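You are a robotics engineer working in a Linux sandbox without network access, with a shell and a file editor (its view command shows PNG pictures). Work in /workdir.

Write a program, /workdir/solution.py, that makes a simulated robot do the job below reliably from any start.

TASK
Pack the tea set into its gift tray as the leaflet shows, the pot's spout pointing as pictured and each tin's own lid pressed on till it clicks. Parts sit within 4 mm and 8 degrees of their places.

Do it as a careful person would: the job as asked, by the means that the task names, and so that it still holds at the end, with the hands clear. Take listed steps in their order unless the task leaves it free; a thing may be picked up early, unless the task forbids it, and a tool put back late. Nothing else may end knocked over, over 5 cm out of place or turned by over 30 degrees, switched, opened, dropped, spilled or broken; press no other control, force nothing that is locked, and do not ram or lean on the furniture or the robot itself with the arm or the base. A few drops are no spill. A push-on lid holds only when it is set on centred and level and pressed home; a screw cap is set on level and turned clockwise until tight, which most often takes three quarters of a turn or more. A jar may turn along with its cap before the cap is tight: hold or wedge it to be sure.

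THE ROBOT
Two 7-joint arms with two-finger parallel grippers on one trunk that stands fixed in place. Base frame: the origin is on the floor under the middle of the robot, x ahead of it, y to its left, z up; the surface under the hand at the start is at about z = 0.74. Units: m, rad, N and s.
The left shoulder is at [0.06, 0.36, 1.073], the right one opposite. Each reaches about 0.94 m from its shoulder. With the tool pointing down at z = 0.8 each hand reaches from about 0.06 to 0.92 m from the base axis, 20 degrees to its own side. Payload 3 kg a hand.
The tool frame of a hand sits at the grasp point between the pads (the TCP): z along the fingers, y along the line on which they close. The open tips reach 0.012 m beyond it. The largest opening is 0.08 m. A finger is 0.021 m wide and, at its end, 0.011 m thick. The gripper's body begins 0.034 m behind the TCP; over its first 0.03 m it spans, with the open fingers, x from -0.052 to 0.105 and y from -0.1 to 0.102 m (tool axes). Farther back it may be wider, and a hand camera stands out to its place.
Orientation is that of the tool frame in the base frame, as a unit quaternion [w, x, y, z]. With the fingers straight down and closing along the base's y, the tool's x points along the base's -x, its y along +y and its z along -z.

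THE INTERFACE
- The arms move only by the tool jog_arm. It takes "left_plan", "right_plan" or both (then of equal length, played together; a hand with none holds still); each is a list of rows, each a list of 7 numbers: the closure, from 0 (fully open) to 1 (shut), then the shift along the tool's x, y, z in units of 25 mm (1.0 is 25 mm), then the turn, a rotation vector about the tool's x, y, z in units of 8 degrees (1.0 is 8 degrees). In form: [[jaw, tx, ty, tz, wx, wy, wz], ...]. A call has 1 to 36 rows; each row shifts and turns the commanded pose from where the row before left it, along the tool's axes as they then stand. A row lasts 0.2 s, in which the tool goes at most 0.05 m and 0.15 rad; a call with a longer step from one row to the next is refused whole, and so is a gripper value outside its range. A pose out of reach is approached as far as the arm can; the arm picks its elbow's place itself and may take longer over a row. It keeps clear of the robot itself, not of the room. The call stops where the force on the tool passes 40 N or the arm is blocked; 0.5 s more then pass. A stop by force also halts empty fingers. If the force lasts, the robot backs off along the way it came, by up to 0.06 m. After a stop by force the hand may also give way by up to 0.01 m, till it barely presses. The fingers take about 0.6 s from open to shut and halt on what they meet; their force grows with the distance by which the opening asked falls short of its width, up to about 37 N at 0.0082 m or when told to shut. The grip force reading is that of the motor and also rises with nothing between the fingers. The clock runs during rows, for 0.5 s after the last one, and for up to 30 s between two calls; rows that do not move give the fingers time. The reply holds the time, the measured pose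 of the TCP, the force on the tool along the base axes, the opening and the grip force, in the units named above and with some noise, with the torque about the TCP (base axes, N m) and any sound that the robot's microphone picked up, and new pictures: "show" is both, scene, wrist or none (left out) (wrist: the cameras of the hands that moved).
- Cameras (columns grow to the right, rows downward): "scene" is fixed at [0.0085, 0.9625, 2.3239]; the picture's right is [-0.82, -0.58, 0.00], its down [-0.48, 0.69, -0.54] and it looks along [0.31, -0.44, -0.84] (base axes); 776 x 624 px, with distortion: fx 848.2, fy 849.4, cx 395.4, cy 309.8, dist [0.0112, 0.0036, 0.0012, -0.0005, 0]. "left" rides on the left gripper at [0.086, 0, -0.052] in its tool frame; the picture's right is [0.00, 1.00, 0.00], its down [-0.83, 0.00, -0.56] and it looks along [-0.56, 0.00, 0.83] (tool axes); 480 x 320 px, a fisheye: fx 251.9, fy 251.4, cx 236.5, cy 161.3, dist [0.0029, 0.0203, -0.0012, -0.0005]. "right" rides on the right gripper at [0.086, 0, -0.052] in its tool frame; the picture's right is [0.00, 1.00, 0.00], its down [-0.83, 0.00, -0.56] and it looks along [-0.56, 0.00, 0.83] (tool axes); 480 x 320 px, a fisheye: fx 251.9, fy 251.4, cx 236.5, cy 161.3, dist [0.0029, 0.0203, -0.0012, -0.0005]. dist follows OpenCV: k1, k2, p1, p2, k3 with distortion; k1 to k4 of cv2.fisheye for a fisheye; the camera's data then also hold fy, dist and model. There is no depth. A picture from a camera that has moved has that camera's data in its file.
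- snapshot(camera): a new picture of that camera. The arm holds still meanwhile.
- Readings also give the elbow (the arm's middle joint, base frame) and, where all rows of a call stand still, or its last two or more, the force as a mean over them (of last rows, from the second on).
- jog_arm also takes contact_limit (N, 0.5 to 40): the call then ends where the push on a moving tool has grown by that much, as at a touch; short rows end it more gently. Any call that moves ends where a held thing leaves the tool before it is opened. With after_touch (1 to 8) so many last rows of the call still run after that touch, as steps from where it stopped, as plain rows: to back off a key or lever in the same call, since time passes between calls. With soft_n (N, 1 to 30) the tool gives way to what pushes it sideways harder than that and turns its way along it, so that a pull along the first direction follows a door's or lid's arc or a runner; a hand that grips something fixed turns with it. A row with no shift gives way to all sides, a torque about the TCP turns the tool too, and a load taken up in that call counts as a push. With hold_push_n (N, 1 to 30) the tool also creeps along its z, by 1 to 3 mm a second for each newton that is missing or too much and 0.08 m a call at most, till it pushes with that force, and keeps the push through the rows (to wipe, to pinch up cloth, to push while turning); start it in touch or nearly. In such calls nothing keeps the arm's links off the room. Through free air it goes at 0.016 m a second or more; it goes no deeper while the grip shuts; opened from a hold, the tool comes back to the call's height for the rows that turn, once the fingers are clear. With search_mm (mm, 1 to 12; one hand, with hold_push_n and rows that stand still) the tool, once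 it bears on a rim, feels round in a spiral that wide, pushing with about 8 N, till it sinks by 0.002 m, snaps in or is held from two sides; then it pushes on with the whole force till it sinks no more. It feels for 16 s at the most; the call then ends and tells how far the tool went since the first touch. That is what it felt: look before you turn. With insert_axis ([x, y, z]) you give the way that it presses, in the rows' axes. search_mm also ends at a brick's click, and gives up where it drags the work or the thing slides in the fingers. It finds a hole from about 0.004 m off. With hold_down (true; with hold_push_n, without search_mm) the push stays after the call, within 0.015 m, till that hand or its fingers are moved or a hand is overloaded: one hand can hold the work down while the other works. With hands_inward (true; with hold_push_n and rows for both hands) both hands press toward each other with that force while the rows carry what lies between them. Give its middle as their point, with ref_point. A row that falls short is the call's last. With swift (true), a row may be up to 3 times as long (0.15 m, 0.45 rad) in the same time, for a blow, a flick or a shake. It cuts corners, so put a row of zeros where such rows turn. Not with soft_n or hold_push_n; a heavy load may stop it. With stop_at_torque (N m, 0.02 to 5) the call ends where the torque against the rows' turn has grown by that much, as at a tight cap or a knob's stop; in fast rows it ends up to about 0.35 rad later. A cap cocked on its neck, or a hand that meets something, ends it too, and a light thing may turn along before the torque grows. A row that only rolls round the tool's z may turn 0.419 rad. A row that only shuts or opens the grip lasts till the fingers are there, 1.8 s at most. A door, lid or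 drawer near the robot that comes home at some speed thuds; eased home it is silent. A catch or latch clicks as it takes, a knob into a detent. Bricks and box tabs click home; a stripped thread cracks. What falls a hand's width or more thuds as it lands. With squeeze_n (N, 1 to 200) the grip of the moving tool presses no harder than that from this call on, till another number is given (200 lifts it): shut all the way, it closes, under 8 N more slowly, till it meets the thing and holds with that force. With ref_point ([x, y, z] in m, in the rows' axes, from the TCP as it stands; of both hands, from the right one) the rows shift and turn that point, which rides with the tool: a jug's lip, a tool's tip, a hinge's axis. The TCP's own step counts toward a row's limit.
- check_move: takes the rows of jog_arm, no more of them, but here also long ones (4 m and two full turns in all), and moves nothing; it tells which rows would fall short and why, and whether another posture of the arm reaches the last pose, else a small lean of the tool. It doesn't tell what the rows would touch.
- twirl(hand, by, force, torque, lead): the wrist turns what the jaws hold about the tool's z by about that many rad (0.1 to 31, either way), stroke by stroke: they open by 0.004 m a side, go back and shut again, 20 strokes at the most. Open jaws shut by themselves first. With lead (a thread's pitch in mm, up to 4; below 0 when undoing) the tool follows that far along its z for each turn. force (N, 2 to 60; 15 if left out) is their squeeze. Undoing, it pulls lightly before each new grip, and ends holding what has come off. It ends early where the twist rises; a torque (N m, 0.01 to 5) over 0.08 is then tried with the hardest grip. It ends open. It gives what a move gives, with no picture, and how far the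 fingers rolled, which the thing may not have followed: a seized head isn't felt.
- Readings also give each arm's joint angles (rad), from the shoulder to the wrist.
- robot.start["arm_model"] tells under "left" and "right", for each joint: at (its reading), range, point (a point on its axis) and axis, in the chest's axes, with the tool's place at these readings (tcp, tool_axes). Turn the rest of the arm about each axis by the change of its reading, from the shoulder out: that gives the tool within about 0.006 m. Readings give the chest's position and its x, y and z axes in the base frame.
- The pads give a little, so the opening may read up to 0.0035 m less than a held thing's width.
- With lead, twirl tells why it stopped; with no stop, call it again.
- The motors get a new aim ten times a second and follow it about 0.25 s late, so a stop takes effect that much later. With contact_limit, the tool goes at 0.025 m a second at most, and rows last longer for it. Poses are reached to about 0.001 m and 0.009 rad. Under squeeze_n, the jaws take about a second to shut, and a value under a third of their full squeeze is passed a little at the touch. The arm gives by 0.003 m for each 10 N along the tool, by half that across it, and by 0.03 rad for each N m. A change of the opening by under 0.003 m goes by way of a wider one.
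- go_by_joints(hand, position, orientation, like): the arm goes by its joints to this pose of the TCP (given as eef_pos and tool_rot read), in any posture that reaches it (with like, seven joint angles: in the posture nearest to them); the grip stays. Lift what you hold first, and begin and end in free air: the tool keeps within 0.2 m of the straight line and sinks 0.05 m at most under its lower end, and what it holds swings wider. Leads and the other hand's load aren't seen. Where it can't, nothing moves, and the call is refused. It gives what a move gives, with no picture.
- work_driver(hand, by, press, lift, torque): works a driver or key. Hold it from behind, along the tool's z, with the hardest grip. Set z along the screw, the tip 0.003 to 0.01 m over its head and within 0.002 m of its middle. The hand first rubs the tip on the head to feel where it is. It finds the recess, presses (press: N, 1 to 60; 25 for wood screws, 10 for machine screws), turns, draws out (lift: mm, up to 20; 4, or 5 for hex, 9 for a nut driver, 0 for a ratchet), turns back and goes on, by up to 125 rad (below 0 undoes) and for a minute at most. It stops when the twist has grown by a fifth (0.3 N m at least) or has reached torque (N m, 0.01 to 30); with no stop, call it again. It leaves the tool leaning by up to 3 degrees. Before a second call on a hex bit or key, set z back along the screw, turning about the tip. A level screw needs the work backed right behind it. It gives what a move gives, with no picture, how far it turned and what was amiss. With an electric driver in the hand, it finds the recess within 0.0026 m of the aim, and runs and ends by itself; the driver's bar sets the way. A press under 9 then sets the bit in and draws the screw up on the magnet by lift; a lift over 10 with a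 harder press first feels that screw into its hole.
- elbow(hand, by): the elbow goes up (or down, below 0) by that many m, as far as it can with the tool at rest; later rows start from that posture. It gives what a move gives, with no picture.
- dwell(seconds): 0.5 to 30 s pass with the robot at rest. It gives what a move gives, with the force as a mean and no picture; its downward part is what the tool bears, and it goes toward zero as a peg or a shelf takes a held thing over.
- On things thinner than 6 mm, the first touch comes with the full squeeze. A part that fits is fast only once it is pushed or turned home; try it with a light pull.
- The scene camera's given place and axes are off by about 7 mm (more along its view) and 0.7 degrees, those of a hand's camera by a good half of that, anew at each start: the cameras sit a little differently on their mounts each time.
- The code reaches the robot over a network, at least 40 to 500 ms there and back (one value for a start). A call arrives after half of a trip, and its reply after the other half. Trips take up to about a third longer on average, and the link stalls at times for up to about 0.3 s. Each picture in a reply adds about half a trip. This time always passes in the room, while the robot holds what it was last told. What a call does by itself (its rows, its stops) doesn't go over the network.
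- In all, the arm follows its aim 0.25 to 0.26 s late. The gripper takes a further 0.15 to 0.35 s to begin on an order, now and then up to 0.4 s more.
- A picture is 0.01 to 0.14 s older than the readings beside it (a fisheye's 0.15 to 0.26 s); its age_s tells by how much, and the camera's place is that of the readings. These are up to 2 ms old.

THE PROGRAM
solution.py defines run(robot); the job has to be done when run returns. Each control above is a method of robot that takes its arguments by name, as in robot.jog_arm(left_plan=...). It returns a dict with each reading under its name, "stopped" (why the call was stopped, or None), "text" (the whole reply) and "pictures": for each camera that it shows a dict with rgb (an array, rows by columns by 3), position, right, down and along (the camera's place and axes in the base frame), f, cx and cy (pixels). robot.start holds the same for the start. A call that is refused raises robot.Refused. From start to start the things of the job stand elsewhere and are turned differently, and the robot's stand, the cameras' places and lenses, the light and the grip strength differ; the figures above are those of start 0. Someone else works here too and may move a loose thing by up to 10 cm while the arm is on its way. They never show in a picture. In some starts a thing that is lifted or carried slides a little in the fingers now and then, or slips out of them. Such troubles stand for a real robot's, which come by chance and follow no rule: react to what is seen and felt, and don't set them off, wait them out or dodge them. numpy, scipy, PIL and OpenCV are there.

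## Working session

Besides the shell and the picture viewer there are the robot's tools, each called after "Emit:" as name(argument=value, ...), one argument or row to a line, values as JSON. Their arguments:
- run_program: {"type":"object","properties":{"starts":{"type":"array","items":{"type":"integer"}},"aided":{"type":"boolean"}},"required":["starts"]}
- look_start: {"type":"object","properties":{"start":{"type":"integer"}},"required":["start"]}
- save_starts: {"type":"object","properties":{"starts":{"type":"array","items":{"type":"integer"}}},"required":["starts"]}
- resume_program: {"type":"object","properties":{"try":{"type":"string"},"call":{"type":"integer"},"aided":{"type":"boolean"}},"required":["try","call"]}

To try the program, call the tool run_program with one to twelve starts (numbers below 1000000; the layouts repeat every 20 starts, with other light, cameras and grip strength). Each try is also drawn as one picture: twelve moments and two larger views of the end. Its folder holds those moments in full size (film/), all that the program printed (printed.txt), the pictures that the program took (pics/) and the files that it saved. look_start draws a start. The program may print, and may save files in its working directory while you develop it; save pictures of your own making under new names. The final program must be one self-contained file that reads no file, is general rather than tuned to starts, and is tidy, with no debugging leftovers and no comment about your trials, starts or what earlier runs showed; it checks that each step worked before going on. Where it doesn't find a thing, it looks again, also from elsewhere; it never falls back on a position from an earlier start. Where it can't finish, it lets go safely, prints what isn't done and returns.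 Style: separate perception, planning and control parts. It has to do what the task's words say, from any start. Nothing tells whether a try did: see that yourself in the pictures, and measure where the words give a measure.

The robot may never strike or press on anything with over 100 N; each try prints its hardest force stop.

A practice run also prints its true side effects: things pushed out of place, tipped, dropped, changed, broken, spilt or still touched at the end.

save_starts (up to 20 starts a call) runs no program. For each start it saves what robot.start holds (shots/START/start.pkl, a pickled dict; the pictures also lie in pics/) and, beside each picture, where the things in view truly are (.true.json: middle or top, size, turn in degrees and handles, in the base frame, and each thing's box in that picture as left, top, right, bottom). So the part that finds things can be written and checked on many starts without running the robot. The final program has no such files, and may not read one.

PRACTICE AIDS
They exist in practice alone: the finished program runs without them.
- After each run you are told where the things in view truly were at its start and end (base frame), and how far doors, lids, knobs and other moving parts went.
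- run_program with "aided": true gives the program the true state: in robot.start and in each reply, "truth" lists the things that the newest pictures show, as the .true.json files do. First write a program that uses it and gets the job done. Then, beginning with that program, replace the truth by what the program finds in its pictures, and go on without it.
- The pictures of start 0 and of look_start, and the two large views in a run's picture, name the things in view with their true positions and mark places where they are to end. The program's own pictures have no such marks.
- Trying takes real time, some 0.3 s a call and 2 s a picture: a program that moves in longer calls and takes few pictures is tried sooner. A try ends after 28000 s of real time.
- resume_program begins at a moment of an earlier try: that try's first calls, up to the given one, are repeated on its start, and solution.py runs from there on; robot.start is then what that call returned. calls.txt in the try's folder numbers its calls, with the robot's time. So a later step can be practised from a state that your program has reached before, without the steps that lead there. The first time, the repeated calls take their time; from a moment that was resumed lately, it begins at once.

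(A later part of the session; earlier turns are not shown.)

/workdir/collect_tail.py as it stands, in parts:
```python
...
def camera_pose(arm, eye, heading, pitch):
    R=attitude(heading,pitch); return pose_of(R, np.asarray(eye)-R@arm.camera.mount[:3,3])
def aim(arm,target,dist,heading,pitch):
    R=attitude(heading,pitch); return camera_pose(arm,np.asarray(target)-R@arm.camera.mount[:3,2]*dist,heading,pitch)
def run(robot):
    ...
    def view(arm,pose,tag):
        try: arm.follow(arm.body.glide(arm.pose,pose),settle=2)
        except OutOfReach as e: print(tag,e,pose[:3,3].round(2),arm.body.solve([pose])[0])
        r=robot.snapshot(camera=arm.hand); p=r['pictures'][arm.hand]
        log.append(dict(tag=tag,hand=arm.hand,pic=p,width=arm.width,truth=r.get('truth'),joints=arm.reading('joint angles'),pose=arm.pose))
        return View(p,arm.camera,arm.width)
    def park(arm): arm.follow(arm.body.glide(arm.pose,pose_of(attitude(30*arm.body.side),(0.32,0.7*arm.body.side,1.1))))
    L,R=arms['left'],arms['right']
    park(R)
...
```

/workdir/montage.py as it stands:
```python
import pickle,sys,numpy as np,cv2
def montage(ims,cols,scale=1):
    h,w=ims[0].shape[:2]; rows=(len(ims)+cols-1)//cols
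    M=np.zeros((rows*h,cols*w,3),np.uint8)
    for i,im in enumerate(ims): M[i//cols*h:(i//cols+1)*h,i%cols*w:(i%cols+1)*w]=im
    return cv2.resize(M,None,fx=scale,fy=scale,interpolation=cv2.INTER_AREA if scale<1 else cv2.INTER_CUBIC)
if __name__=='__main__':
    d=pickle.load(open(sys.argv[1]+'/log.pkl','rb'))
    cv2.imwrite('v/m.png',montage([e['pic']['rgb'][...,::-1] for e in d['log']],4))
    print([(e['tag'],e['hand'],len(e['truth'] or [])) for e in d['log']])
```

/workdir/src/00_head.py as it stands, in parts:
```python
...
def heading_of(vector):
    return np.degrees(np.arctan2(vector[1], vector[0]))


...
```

View /workdir/v/m.png

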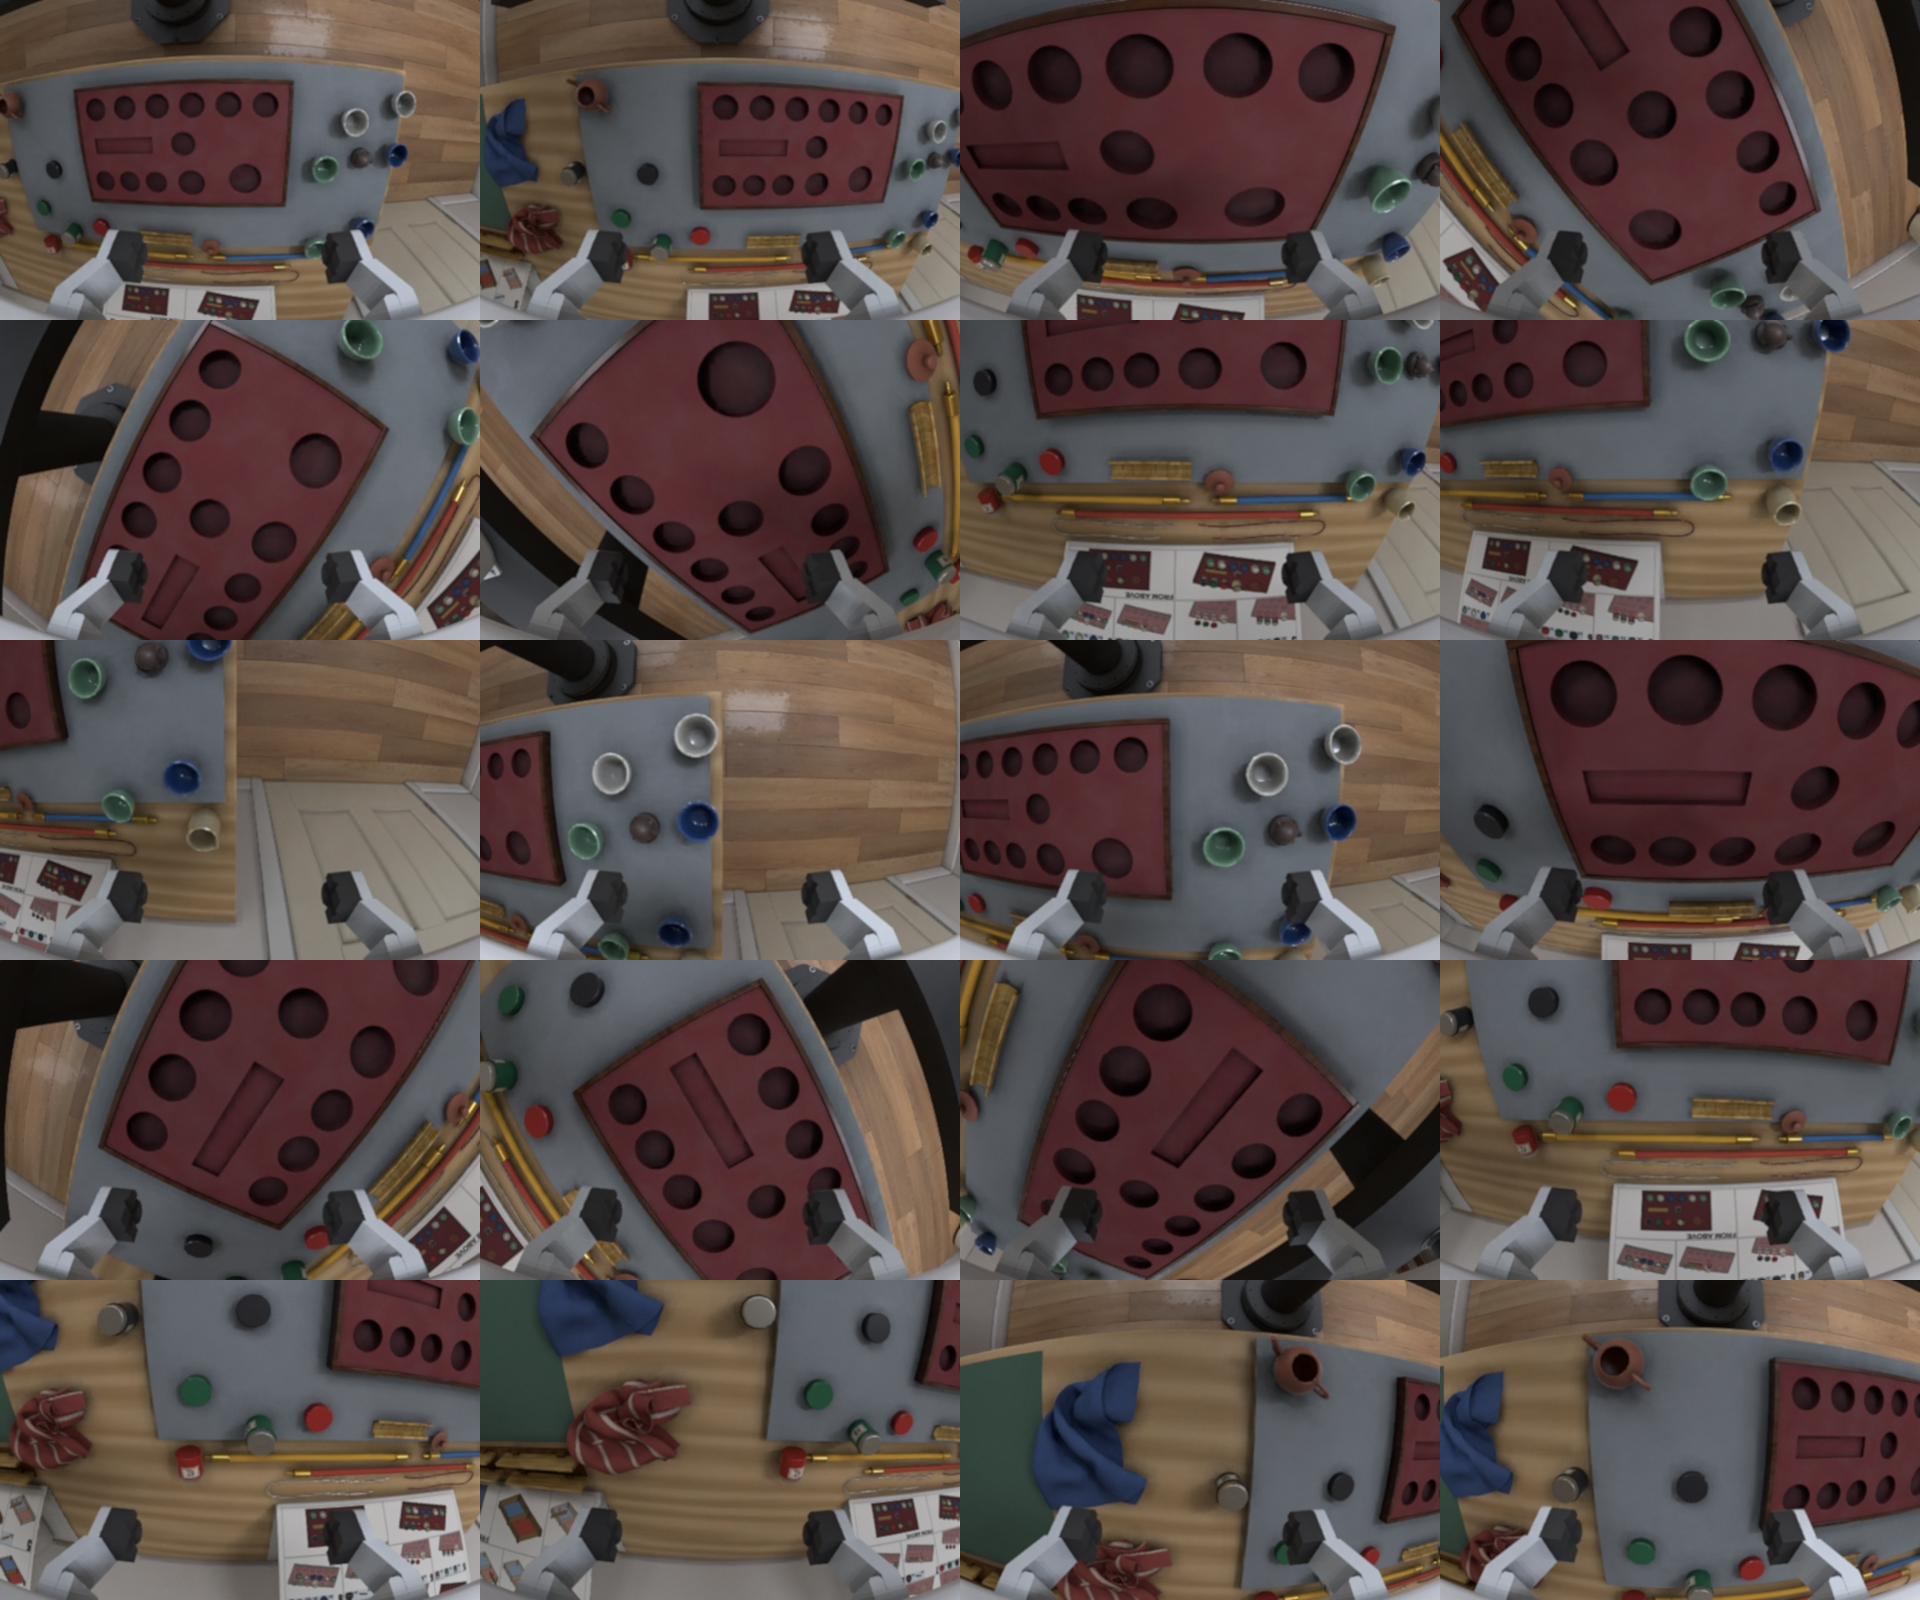

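```bash
cd /workdir; python - <<'E'
s=open('collect_tail.py').read()
s=s.replace("""        park(arm)
    pickle""","""        for t in log[0]['truth'] if True else []:
            pass
        seen={}
        for e in log:
            for t in e['truth'] or []: seen[(t['name'],round(t['centre'][0],2),round(t['centre'][1],2))]=t
        for t in seen.values():
            p=np.array(t['centre'])
            if t.get('tilt',0)>7 and (p[1]>c[1])==(s>0) and 'board' not in t['name']:
                b=heading_of(p-arm.body.shoulder)
                for heading,pitch in ((b-40,10),(b+40,10)):
                    view(arm,aim(arm,p,0.18,heading,pitch),'close')
        if s<0:
            view(arm,camera_pose(arm,c+[0.1,-0.04,0.25],0,-5),'leaflet')
            view(arm,camera_pose(arm,c+[0.22,-0.04,0.17],0,-8),'leaflet')
            view(arm,camera_pose(arm,c+[0.1,-0.04,0.25],0,-5),'leaflet')
        park(arm)
    pickle""").replace("""        for t in log[0]['truth'] if True else []:
            pass
""","")
open('collect_tail.py','w').write(s)
import pickle
d=pickle.load(open('runs/006_start0/log.pkl','rb'))
print(d['log'][0]['truth'][9])
print({t['name'] for e in d['log'] for t in e['truth']})
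E
cat src/00_head.py src/20_shapes.py src/25_set.py src/30_view.py src/33_tray.py src/50_kin.py src/70_arm.py collect_tail.py > solution.py; python -c "import solution"
```

```text
{'name': 'small red tin', 'centre': [0.753, -0.211, 0.759], 'size': [0.038, 0.038, 0.045], 'yaw': 91.0, 'tilt': 90, 'foot_top_z': [0.736, 0.781]}
{'white tasting cup', 'small black tin', 'bamboo leaf scoop', 'green tin lid', 'green tasting cup', 'red tin lid', 'small clay pot', 'small red tin', 'cream sharing jug', 'small green tin', 'small clay pot lid', 'clay tortoise', 'blue tasting cup'}
```

Emit:
run_program(
  starts=[2,3,4,5,6,7,8,9,10,11],
  aided=true,
)

```text
start 2: the program ran to its end; ended at 112 s after 57 calls; force stops 0; side effects: none; picture: runs/007_start2/film.png
truly, at the start (base frame, m): green tasting cup middle [0.556, 0.457, 0.769], turned 117.0 degrees; white tasting cup middle [0.305, 0.579, 0.769], turned 87.0 degrees; blue tasting cup middle [0.485, 0.533, 0.769], turned -96.0 degrees; blue tasting cup middle [0.389, 0.597, 0.769], turned 14.0 degrees; white tasting cup middle [0.32, 0.512, 0.769], turned 84.0 degrees; green tasting cup middle [0.636, 0.542, 0.757], turned 130.0 degrees; small clay pot middle [0.328, -0.111, 0.774], turned 169.0 degrees; small clay pot lid middle [0.61, 0.195, 0.764], turned 9.0 degrees; cream sharing jug middle [0.56, 0.56, 0.778], turned -90.0 degrees; small red tin middle [0.421, -0.11, 0.774], turned -114.0 degrees; small green tin middle [0.49, -0.132, 0.774], turned -6.0 degrees; small black tin middle [0.482, -0.247, 0.759], turned 1.0 degrees; bamboo leaf scoop middle [0.56, 0.205, 0.759], turned -90.0 degrees; clay tortoise middle [0.542, 0.34, 0.768], turned -166.0 degrees; red tin lid middle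 [0.413, -0.21, 0.757], turned -170.0 degrees; green tin lid middle [0.569, -0.161, 0.759], turned -46.0 degrees
truly, at the end (base frame, m): green tasting cup middle [0.556, 0.457, 0.769], turned 117.0 degrees; white tasting cup middle [0.305, 0.579, 0.769], turned 87.0 degrees; blue tasting cup middle [0.485, 0.533, 0.769], turned -96.0 degrees; blue tasting cup middle [0.389, 0.597, 0.769], turned 14.0 degrees; white tasting cup middle [0.32, 0.512, 0.769], turned 84.0 degrees; green tasting cup middle [0.636, 0.542, 0.757], turned 130.0 degrees; small clay pot middle [0.328, -0.111, 0.774], turned 169.0 degrees; small clay pot lid middle [0.61, 0.195, 0.764], turned 9.0 degrees; cream sharing jug middle [0.56, 0.56, 0.778], turned -90.0 degrees; small red tin middle [0.421, -0.11, 0.774], turned -114.0 degrees; small green tin middle [0.49, -0.132, 0.774], turned -6.0 degrees; small black tin middle [0.482, -0.247, 0.759], turned 1.0 degrees; bamboo leaf scoop middle [0.56, 0.205, 0.759], turned -90.0 degrees; clay tortoise middle [0.542, 0.34, 0.768], turned -166.0 degrees; red tin lid middle [0.413, -0.21, 0.757], turned -170.0 degrees; green tin lid middle [0.569, -0.161, 0.759], turned -46.0 degrees
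[0.388 0.204 0.77 ] -89.8 0.52

start 3: the program ran to its end; ended at 102 s after 53 calls; force stops 0; side effects: none; picture: runs/007_start3/film.png
truly, at the start (base frame, m): green tasting cup middle [0.397, 0.287, 0.769], turned -99.0 degrees; white tasting cup middle [0.269, 0.444, 0.769], turned -132.0 degrees; blue tasting cup middle [0.53, 0.333, 0.769], turned 130.0 degrees; blue tasting cup middle [0.445, 0.373, 0.769], turned 179.0 degrees; white tasting cup middle [0.315, 0.333, 0.769], turned -90.0 degrees; green tasting cup middle [0.513, 0.41, 0.769], turned -90.0 degrees; small clay pot middle [0.341, -0.385, 0.766], turned 31.0 degrees; small clay pot lid middle [0.576, -0.125, 0.764], turned -74.0 degrees; cream sharing jug middle [0.608, 0.386, 0.778], turned -159.0 degrees; small red tin middle [0.559, -0.028, 0.774], turned 97.0 degrees; small green tin middle [0.492, -0.379, 0.762], turned -146.0 degrees; small black tin middle [0.348, -0.257, 0.774], turned -81.0 degrees; bamboo leaf scoop middle [0.579, 0.083, 0.759], turned 44.0 degrees; clay tortoise middle [0.594, 0.238, 0.768], turned 171.0 degrees; red tin lid middle [0.571, -0.283, 0.759], turned 8.0 degrees; green tin lid middle [0.585, -0.207, 0.759], turned -53.0 degrees
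truly, at the end (base frame, m): green tasting cup middle [0.397, 0.287, 0.769], turned -99.0 degrees; white tasting cup middle [0.269, 0.444, 0.769], turned -132.0 degrees; blue tasting cup middle [0.53, 0.333, 0.769], turned 130.0 degrees; blue tasting cup middle [0.445, 0.373, 0.769], turned 179.0 degrees; white tasting cup middle [0.315, 0.333, 0.769], turned -90.0 degrees; green tasting cup middle [0.513, 0.41, 0.769], turned -90.0 degrees; small clay pot middle [0.341, -0.385, 0.766], turned 31.0 degrees; small clay pot lid middle [0.576, -0.125, 0.764], turned -74.0 degrees; cream sharing jug middle [0.608, 0.386, 0.778], turned -159.0 degrees; small red tin middle [0.559, -0.028, 0.774], turned 97.0 degrees; small green tin middle [0.492, -0.379, 0.762], turned -146.0 degrees; small black tin middle [0.348, -0.257, 0.774], turned -81.0 degrees; bamboo leaf scoop middle [0.579, 0.083, 0.759], turned 44.0 degrees; clay tortoise middle [0.594, 0.238, 0.768], turned 171.0 degrees; red tin lid middle [0.571, -0.283, 0.759], turned 8.0 degrees; green tin lid middle [0.585, -0.207, 0.759], turned -53.0 degrees
[0.394 0.052 0.77 ] -90.2 0.36

start 4: the program ran to its end; ended at 90 s after 49 calls; force stops 0; side effects: none; picture: runs/007_start4/film.png
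truly, at the start (base frame, m): green tasting cup middle [0.599, 0.493, 0.769], turned -35.0 degrees; white tasting cup middle [0.424, 0.593, 0.769], turned -176.0 degrees; blue tasting cup middle [0.729, 0.425, 0.769], turned -175.0 degrees; blue tasting cup middle [0.512, 0.56, 0.769], turned 57.0 degrees; white tasting cup middle [0.519, 0.441, 0.769], turned 66.0 degrees; green tasting cup middle [0.685, 0.584, 0.769], turned 155.0 degrees; small clay pot middle [0.522, -0.144, 0.774], turned 0.0 degrees; small clay pot lid middle [0.759, 0.075, 0.764], turned -42.0 degrees; cream sharing jug middle [0.761, 0.526, 0.778], turned -145.0 degrees; small red tin middle [0.526, -0.225, 0.762], turned 92.0 degrees; small green tin middle [0.748, 0.005, 0.774], turned 101.0 degrees; small black tin middle [0.609, -0.082, 0.774], turned -104.0 degrees; bamboo leaf scoop middle [0.717, 0.213, 0.759], turned -99.0 degrees; clay tortoise middle [0.746, 0.341, 0.768], turned -69.0 degrees; red tin lid middle [0.687, -0.24, 0.747], turned -143.0 degrees; green tin lid middle [0.618, -0.239, 0.747], turned -88.0 degrees
truly, at the end (base frame, m): green tasting cup middle [0.599, 0.493, 0.769], turned -35.0 degrees; white tasting cup middle [0.424, 0.593, 0.769], turned -176.0 degrees; blue tasting cup middle [0.729, 0.425, 0.769], turned -175.0 degrees; blue tasting cup middle [0.512, 0.56, 0.769], turned 57.0 degrees; white tasting cup middle [0.519, 0.441, 0.769], turned 66.0 degrees; green tasting cup middle [0.685, 0.584, 0.769], turned 155.0 degrees; small clay pot middle [0.522, -0.144, 0.774], turned 0.0 degrees; small clay pot lid middle [0.759, 0.075, 0.764], turned -42.0 degrees; cream sharing jug middle [0.761, 0.526, 0.778], turned -145.0 degrees; small red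 tin middle [0.526, -0.225, 0.762], turned 92.0 degrees; small green tin middle [0.748, 0.005, 0.774], turned 101.0 degrees; small black tin middle [0.609, -0.082, 0.774], turned -104.0 degrees; bamboo leaf scoop middle [0.717, 0.213, 0.759], turned -99.0 degrees; clay tortoise middle [0.746, 0.341, 0.768], turned -69.0 degrees; red tin lid middle [0.687, -0.24, 0.747], turned -143.0 degrees; green tin lid middle [0.618, -0.239, 0.747], turned -88.0 degrees
[0.553 0.199 0.77 ] -90.2 0.43
leaflet the right hand fell short of its aim [0.74 0.16 0.98] [-1.]
leaflet the right hand fell short of its aim [0.87 0.16 0.9 ] [-1.]
leaflet the right hand fell short of its aim [0.74 0.16 0.98] [-1.]

start 5: the program ran to its end; ended at 96 s after 49 calls; force stops 0; side effects: none; picture: runs/007_start5/film.png
truly, at the start (base frame, m): green tasting cup middle [0.447, 0.533, 0.769], turned -90.0 degrees; white tasting cup middle [0.338, 0.609, 0.769], turned 87.0 degrees; blue tasting cup middle [0.487, 0.621, 0.769], turned -23.0 degrees; blue tasting cup middle [0.706, 0.578, 0.757], turned 98.0 degrees; white tasting cup middle [0.365, 0.533, 0.769], turned -90.0 degrees; green tasting cup middle [0.595, 0.494, 0.769], turned -18.0 degrees; small clay pot middle [0.326, -0.102, 0.774], turned 102.0 degrees; small clay pot lid middle [0.486, -0.152, 0.764], turned 144.0 degrees; cream sharing jug middle [0.612, 0.64, 0.778], turned 22.0 degrees; small red tin middle [0.632, 0.0, 0.774], turned 46.0 degrees; small green tin middle [0.596, -0.087, 0.774], turned 97.0 degrees; small black tin middle [0.644, 0.161, 0.774], turned -70.0 degrees; bamboo leaf scoop middle [0.647, 0.275, 0.759], turned -112.0 degrees; clay tortoise middle [0.66, 0.502, 0.768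], turned -176.0 degrees; red tin lid middle [0.647, -0.147, 0.759], turned 111.0 degrees; green tin lid middle [0.431, -0.078, 0.759], turned 81.0 degrees
truly, at the end (base frame, m): green tasting cup middle [0.447, 0.533, 0.769], turned -90.0 degrees; white tasting cup middle [0.338, 0.609, 0.769], turned 87.0 degrees; blue tasting cup middle [0.487, 0.621, 0.769], turned -23.0 degrees; blue tasting cup middle [0.706, 0.578, 0.757], turned 98.0 degrees; white tasting cup middle [0.365, 0.533, 0.769], turned -90.0 degrees; green tasting cup middle [0.595, 0.494, 0.769], turned -18.0 degrees; small clay pot middle [0.326, -0.102, 0.774], turned 102.0 degrees; small clay pot lid middle [0.486, -0.152, 0.764], turned 144.0 degrees; cream sharing jug middle [0.612, 0.64, 0.778], turned 22.0 degrees; small red tin middle [0.632, 0.0, 0.774], turned 46.0 degrees; small green tin middle [0.596, -0.087, 0.774], turned 97.0 degrees; small black tin middle [0.644, 0.161, 0.774], turned -70.0 degrees; bamboo leaf scoop middle [0.647, 0.275, 0.759], turned -112.0 degrees; clay tortoise middle [0.66, 0.502, 0.768], turned -176.0 degrees; red tin lid middle [0.647, -0.147, 0.759], turned 111.0 degrees; green tin lid middle [0.431, -0.078, 0.759], turned 81.0 degrees
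[0.444 0.246 0.77 ] -90.1 0.67
leaflet the right hand fell short of its aim [0.76 0.21 0.9 ] [-1.]

start 6: the program ran to its end; ended at 94 s after 53 calls; force stops 0; side effects: none; picture: runs/007_start6/film.png
truly, at the start (base frame, m): green tasting cup middle [0.422, 0.447, 0.769], turned -3.0 degrees; white tasting cup middle [0.518, 0.464, 0.769], turned 90.0 degrees; blue tasting cup middle [0.704, 0.576, 0.757], turned -117.0 degrees; blue tasting cup middle [0.324, 0.575, 0.769], turned -83.0 degrees; white tasting cup middle [0.326, 0.485, 0.769], turned 24.0 degrees; green tasting cup middle [0.609, 0.558, 0.769], turned -98.0 degrees; small clay pot middle [0.351, -0.082, 0.774], turned -152.0 degrees; small clay pot lid middle [0.637, 0.013, 0.764], turned -128.0 degrees; cream sharing jug middle [0.608, 0.329, 0.778], turned 124.0 degrees; small red tin middle [0.46, -0.086, 0.774], turned -135.0 degrees; small green tin middle [0.589, -0.056, 0.774], turned -82.0 degrees; small black tin middle [0.659, -0.116, 0.774], turned -9.0 degrees; bamboo leaf scoop middle [0.636, 0.156, 0.759], turned -95.0 degrees; clay tortoise middle [0.634, 0.441, 0.768], turned -32.0 degrees; red tin lid middle [0.46, -0.213, 0.755], turned -125.0 degrees; green tin lid middle [0.53, -0.14, 0.759], turned 90.0 degrees
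truly, at the end (base frame, m): green tasting cup middle [0.422, 0.447, 0.769], turned -3.0 degrees; white tasting cup middle [0.518, 0.464, 0.769], turned 90.0 degrees; blue tasting cup middle [0.704, 0.576, 0.757], turned -117.0 degrees; blue tasting cup middle [0.324, 0.575, 0.769], turned -83.0 degrees; white tasting cup middle [0.326, 0.485, 0.769], turned 24.0 degrees; green tasting cup middle [0.609, 0.558, 0.769], turned -98.0 degrees; small clay pot middle [0.351, -0.082, 0.774], turned -152.0 degrees; small clay pot lid middle [0.637, 0.013, 0.764], turned -128.0 degrees; cream sharing jug middle [0.608, 0.329, 0.778], turned 124.0 degrees; small red tin middle [0.46, -0.086, 0.774], turned -135.0 degrees; small green tin middle [0.589, -0.056, 0.774], turned -82.0 degrees; small black tin middle [0.659, -0.116, 0.774], turned -9.0 degrees; bamboo leaf scoop middle [0.636, 0.156, 0.759], turned -95.0 degrees; clay tortoise middle [0.634, 0.441, 0.768], turned -32.0 degrees; red tin lid middle [0.46, -0.213, 0.755], turned -125.0 degrees; green tin lid middle [0.53, -0.14, 0.759], turned 90.0 degrees
[0.44  0.206 0.77 ] -90.5 0.73
leaflet the right hand fell short of its aim [0.75 0.17 0.9 ] [-1.]

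start 7: the program ran to its end; ended at 93 s after 49 calls; force stops 0; side effects: none; picture: runs/007_start7/film.png
truly, at the start (base frame, m): green tasting cup middle [0.447, 0.333, 0.769], turned -90.0 degrees; white tasting cup middle [0.336, 0.455, 0.769], turned 140.0 degrees; blue tasting cup middle [0.663, 0.45, 0.769], turned 169.0 degrees; blue tasting cup middle [0.607, 0.318, 0.769], turned -16.0 degrees; white tasting cup middle [0.323, 0.284, 0.769], turned 176.0 degrees; green tasting cup middle [0.483, 0.403, 0.769], turned -149.0 degrees; small clay pot middle [0.414, -0.319, 0.774], turned -53.0 degrees; small clay pot lid middle [0.644, -0.102, 0.764], turned -10.0 degrees; cream sharing jug middle [0.554, 0.406, 0.778], turned 88.0 degrees; small red tin middle [0.504, -0.244, 0.774], turned 79.0 degrees; small green tin middle [0.685, -0.299, 0.762], turned 82.0 degrees; small black tin middle [0.632, -0.386, 0.762], turned -45.0 degrees; bamboo leaf scoop middle [0.605, 0.095, 0.759], turned 101.0 degrees; clay tortoise middle [0.331, 0.369, 0.768], turned -30.0 degrees; red tin lid middle [0.609, -0.283, 0.759], turned -88.0 degrees; green tin lid middle [0.438, -0.197, 0.759], turned -90.0 degrees
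truly, at the end (base frame, m): green tasting cup middle [0.447, 0.333, 0.769], turned -90.0 degrees; white tasting cup middle [0.336, 0.455, 0.769], turned 140.0 degrees; blue tasting cup middle [0.663, 0.45, 0.769], turned 169.0 degrees; blue tasting cup middle [0.607, 0.318, 0.769], turned -16.0 degrees; white tasting cup middle [0.323, 0.284, 0.769], turned 176.0 degrees; green tasting cup middle [0.483, 0.403, 0.769], turned -149.0 degrees; small clay pot middle [0.414, -0.319, 0.774], turned -53.0 degrees; small clay pot lid middle [0.644, -0.102, 0.764], turned -10.0 degrees; cream sharing jug middle [0.554, 0.406, 0.778], turned 88.0 degrees; small red tin middle [0.504, -0.244, 0.774], turned 79.0 degrees; small green tin middle [0.685, -0.299, 0.762], turned 82.0 degrees; small black tin middle [0.632, -0.386, 0.762], turned -45.0 degrees; bamboo leaf scoop middle [0.605, 0.095, 0.759], turned 101.0 degrees; clay tortoise middle [0.331, 0.369, 0.768], turned -30.0 degrees; red tin lid middle [0.609, -0.283, 0.759], turned -88.0 degrees; green tin lid middle [0.438, -0.197, 0.759], turned -90.0 degrees
[0.447 0.053 0.77 ] -90.4 0.76

start 8: the program ran to its end; ended at 93 s after 49 calls; force stops 0; side effects: none; picture: runs/007_start8/film.png
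truly, at the start (base frame, m): green tasting cup middle [0.601, 0.229, 0.769], turned 179.0 degrees; white tasting cup middle [0.515, 0.365, 0.769], turned -90.0 degrees; blue tasting cup middle [0.666, 0.337, 0.769], turned 29.0 degrees; blue tasting cup middle [0.58, 0.402, 0.769], turned 12.0 degrees; white tasting cup middle [0.5, 0.293, 0.769], turned 102.0 degrees; green tasting cup middle [0.76, 0.346, 0.769], turned 83.0 degrees; small clay pot middle [0.477, -0.361, 0.774], turned 120.0 degrees; small clay pot lid middle [0.676, -0.25, 0.764], turned 119.0 degrees; cream sharing jug middle [0.787, 0.265, 0.778], turned -168.0 degrees; small red tin middle [0.812, -0.364, 0.774], turned 60.0 degrees; small green tin middle [0.797, -0.25, 0.774], turned 150.0 degrees; small black tin middle [0.685, -0.319, 0.774], turned 170.0 degrees; bamboo leaf scoop middle [0.776, -0.008, 0.759], turned 86.0 degrees; clay tortoise middle [0.594, 0.299, 0.768], turned 141.0 degrees; red tin lid middle [0.704, -0.388, 0.759], turned 150.0 degrees; green tin lid middle [0.587, -0.434, 0.747], turned 33.0 degrees
truly, at the end (base frame, m): green tasting cup middle [0.601, 0.229, 0.769], turned 179.0 degrees; white tasting cup middle [0.515, 0.365, 0.769], turned -90.0 degrees; blue tasting cup middle [0.666, 0.337, 0.769], turned 29.0 degrees; blue tasting cup middle [0.58, 0.402, 0.769], turned 12.0 degrees; white tasting cup middle [0.5, 0.293, 0.769], turned 102.0 degrees; green tasting cup middle [0.76, 0.346, 0.769], turned 83.0 degrees; small clay pot middle [0.477, -0.361, 0.774], turned 120.0 degrees; small clay pot lid middle [0.676, -0.25, 0.764], turned 119.0 degrees; cream sharing jug middle [0.787, 0.265, 0.778], turned -168.0 degrees; small red tin middle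 [0.812, -0.364, 0.774], turned 60.0 degrees; small green tin middle [0.797, -0.25, 0.774], turned 150.0 degrees; small black tin middle [0.685, -0.319, 0.774], turned 170.0 degrees; bamboo leaf scoop middle [0.776, -0.008, 0.759], turned 86.0 degrees; clay tortoise middle [0.594, 0.299, 0.768], turned 141.0 degrees; red tin lid middle [0.704, -0.388, 0.759], turned 150.0 degrees; green tin lid middle [0.587, -0.434, 0.747], turned 33.0 degrees
[0.595 0.007 0.77 ] -90.1 0.72
leaflet the right hand fell short of its aim [ 0.91 -0.03  0.9 ] [-1.]

start 9: the program ran to its end; ended at 116 s after 53 calls; force stops 0; side effects: none; picture: runs/007_start9/film.png
truly, at the start (base frame, m): green tasting cup middle [0.378, 0.29, 0.769], turned 88.0 degrees; white tasting cup middle [0.326, 0.452, 0.769], turned 23.0 degrees; blue tasting cup middle [0.652, 0.447, 0.757], turned 110.0 degrees; blue tasting cup middle [0.471, 0.36, 0.769], turned -38.0 degrees; white tasting cup middle [0.326, 0.364, 0.769], turned -174.0 degrees; green tasting cup middle [0.553, 0.287, 0.769], turned -81.0 degrees; small clay pot middle [0.34, -0.218, 0.774], turned -89.0 degrees; small clay pot lid middle [0.609, -0.062, 0.764], turned 176.0 degrees; cream sharing jug middle [0.577, 0.383, 0.778], turned 52.0 degrees; small red tin middle [0.518, -0.219, 0.774], turned -157.0 degrees; small green tin middle [0.412, -0.405, 0.759], turned 3.0 degrees; small black tin middle [0.271, -0.281, 0.774], turned 48.0 degrees; bamboo leaf scoop middle [0.543, -0.048, 0.759], turned 81.0 degrees; clay tortoise middle [0.475, 0.436, 0.768], turned 69.0 degrees; red tin lid middle [0.354, -0.336, 0.759], turned 87.0 degrees; green tin lid middle [0.562, -0.352, 0.759], turned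 -172.0 degrees
truly, at the end (base frame, m): green tasting cup middle [0.378, 0.29, 0.769], turned 88.0 degrees; white tasting cup middle [0.326, 0.452, 0.769], turned 23.0 degrees; blue tasting cup middle [0.652, 0.447, 0.757], turned 110.0 degrees; blue tasting cup middle [0.471, 0.36, 0.769], turned -38.0 degrees; white tasting cup middle [0.326, 0.364, 0.769], turned -174.0 degrees; green tasting cup middle [0.553, 0.287, 0.769], turned -81.0 degrees; small clay pot middle [0.34, -0.218, 0.774], turned -89.0 degrees; small clay pot lid middle [0.609, -0.062, 0.764], turned 176.0 degrees; cream sharing jug middle [0.577, 0.383, 0.778], turned 52.0 degrees; small red tin middle [0.518, -0.219, 0.774], turned -157.0 degrees; small green tin middle [0.412, -0.405, 0.759], turned 3.0 degrees; small black tin middle [0.271, -0.281, 0.774], turned 48.0 degrees; bamboo leaf scoop middle [0.543, -0.048, 0.759], turned 81.0 degrees; clay tortoise middle [0.475, 0.436, 0.768], turned 69.0 degrees; red tin lid middle [0.354, -0.336, 0.759], turned 87.0 degrees; green tin lid middle [0.562, -0.352, 0.759], turned -172.0 degrees
[0.396 0.06  0.77 ] -90.0 0.69

start 10: the program ran to its end; ended at 115 s after 61 calls; force stops 0; side effects: none; picture: runs/007_start10/film.png
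truly, at the start (base frame, m): green tasting cup middle [0.566, 0.48, 0.769], turned 3.0 degrees; white tasting cup middle [0.489, 0.557, 0.769], turned 147.0 degrees; blue tasting cup middle [0.644, 0.47, 0.769], turned 2.0 degrees; blue tasting cup middle [0.717, 0.589, 0.769], turned 169.0 degrees; white tasting cup middle [0.48, 0.451, 0.769], turned -137.0 degrees; green tasting cup middle [0.628, 0.603, 0.769], turned -67.0 degrees; small clay pot middle [0.496, -0.055, 0.774], turned -2.0 degrees; small clay pot lid middle [0.62, -0.176, 0.764], turned -44.0 degrees; cream sharing jug middle [0.73, 0.5, 0.778], turned -104.0 degrees; small red tin middle [0.788, -0.204, 0.767], turned 58.0 degrees; small green tin middle [0.758, 0.015, 0.774], turned 88.0 degrees; small black tin middle [0.545, -0.246, 0.759], turned 0.0 degrees; bamboo leaf scoop middle [0.71, 0.205, 0.759], turned -90.0 degrees; clay tortoise middle [0.749, 0.342, 0.768], turned 100.0 degrees; red tin lid middle [0.685, -0.213, 0.755], turned 43.0 degrees; green tin lid middle [0.703, -0.067, 0.759], turned -74.0 degrees
truly, at the end (base frame, m): green tasting cup middle [0.566, 0.48, 0.769], turned 3.0 degrees; white tasting cup middle [0.489, 0.557, 0.769], turned 147.0 degrees; blue tasting cup middle [0.644, 0.47, 0.769], turned 2.0 degrees; blue tasting cup middle [0.717, 0.589, 0.769], turned 169.0 degrees; white tasting cup middle [0.48, 0.451, 0.769], turned -137.0 degrees; green tasting cup middle [0.628, 0.603, 0.769], turned -67.0 degrees; small clay pot middle [0.496, -0.055, 0.774], turned -2.0 degrees; small clay pot lid middle [0.62, -0.176, 0.764], turned -44.0 degrees; cream sharing jug middle [0.73, 0.5, 0.778], turned -104.0 degrees; small red tin middle [0.788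, -0.204, 0.767], turned 58.0 degrees; small green tin middle [0.758, 0.015, 0.774], turned 88.0 degrees; small black tin middle [0.545, -0.246, 0.759], turned 0.0 degrees; bamboo leaf scoop middle [0.71, 0.205, 0.759], turned -90.0 degrees; clay tortoise middle [0.749, 0.342, 0.768], turned 100.0 degrees; red tin lid middle [0.685, -0.213, 0.755], turned 43.0 degrees; green tin lid middle [0.703, -0.067, 0.759], turned -74.0 degrees
[0.545 0.204 0.77 ] -89.5 0.63
leaflet the right hand fell short of its aim [0.74 0.16 0.98] [-1.]
leaflet the right hand fell short of its aim [0.86 0.16 0.9 ] [-1.]
leaflet the right hand fell short of its aim [0.74 0.16 0.98] [-1.]

start 11: the program ran to its end; ended at 105 s after 61 calls; force stops 0; side effects: none; picture: runs/007_start11/film.png
truly, at the start (base frame, m): green tasting cup middle [0.544, 0.446, 0.769], turned -101.0 degrees; white tasting cup middle [0.397, 0.407, 0.769], turned 7.0 degrees; blue tasting cup middle [0.385, 0.54, 0.769], turned 131.0 degrees; blue tasting cup middle [0.317, 0.448, 0.769], turned -148.0 degrees; white tasting cup middle [0.291, 0.552, 0.769], turned 129.0 degrees; green tasting cup middle [0.462, 0.543, 0.769], turned 3.0 degrees; small clay pot middle [0.315, -0.135, 0.774], turned -65.0 degrees; small clay pot lid middle [0.56, 0.076, 0.764], turned 176.0 degrees; cream sharing jug middle [0.55, 0.544, 0.778], turned 6.0 degrees; small red tin middle [0.553, -0.051, 0.774], turned -55.0 degrees; small green tin middle [0.583, -0.131, 0.774], turned -5.0 degrees; small black tin middle [0.452, -0.087, 0.774], turned 60.0 degrees; bamboo leaf scoop middle [0.59, 0.218, 0.759], turned -84.0 degrees; clay tortoise middle [0.635, 0.463, 0.762], turned 127.0 degrees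; red tin lid middle [0.628, -0.195, 0.754], turned 110.0 degrees; green tin lid middle [0.359, -0.263, 0.755], turned 4.0 degrees
truly, at the end (base frame, m): green tasting cup middle [0.544, 0.446, 0.769], turned -101.0 degrees; white tasting cup middle [0.397, 0.407, 0.769], turned 7.0 degrees; blue tasting cup middle [0.385, 0.54, 0.769], turned 131.0 degrees; blue tasting cup middle [0.317, 0.448, 0.769], turned -148.0 degrees; white tasting cup middle [0.291, 0.552, 0.769], turned 129.0 degrees; green tasting cup middle [0.462, 0.543, 0.769], turned 3.0 degrees; small clay pot middle [0.315, -0.135, 0.774], turned -65.0 degrees; small clay pot lid middle [0.56, 0.076, 0.764], turned 176.0 degrees; cream sharing jug middle [0.55, 0.544, 0.778], turned 6.0 degrees; small red tin middle [0.553, -0.051, 0.774], turned -55.0 degrees; small green tin middle [0.583, -0.131, 0.774], turned -5.0 degrees; small black tin middle [0.452, -0.087, 0.774], turned 60.0 degrees; bamboo leaf scoop middle [0.59, 0.218, 0.759], turned -84.0 degrees; clay tortoise middle [0.635, 0.463, 0.762], turned 127.0 degrees; red tin lid middle [0.628, -0.195, 0.754], turned 110.0 degrees; green tin lid middle [0.359, -0.263, 0.755], turned 4.0 degrees
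[0.392 0.157 0.77 ] -89.9 0.28
```

```bash
cd /workdir; python - <<'E'
import pickle,cv2,numpy as np
from montage import montage
ims=[]
for s in range(2,12):
    d=pickle.load(open(f'runs/007_start{s}/log.pkl','rb'))
    L=[e for e in d['log'] if e['tag']=='leaflet']
    ims.append(L[1]['pic']['rgb'][::-1,::-1,::-1])
cv2.imwrite('v/m.png',montage(ims,4))
E
```

```text
(no output)
```

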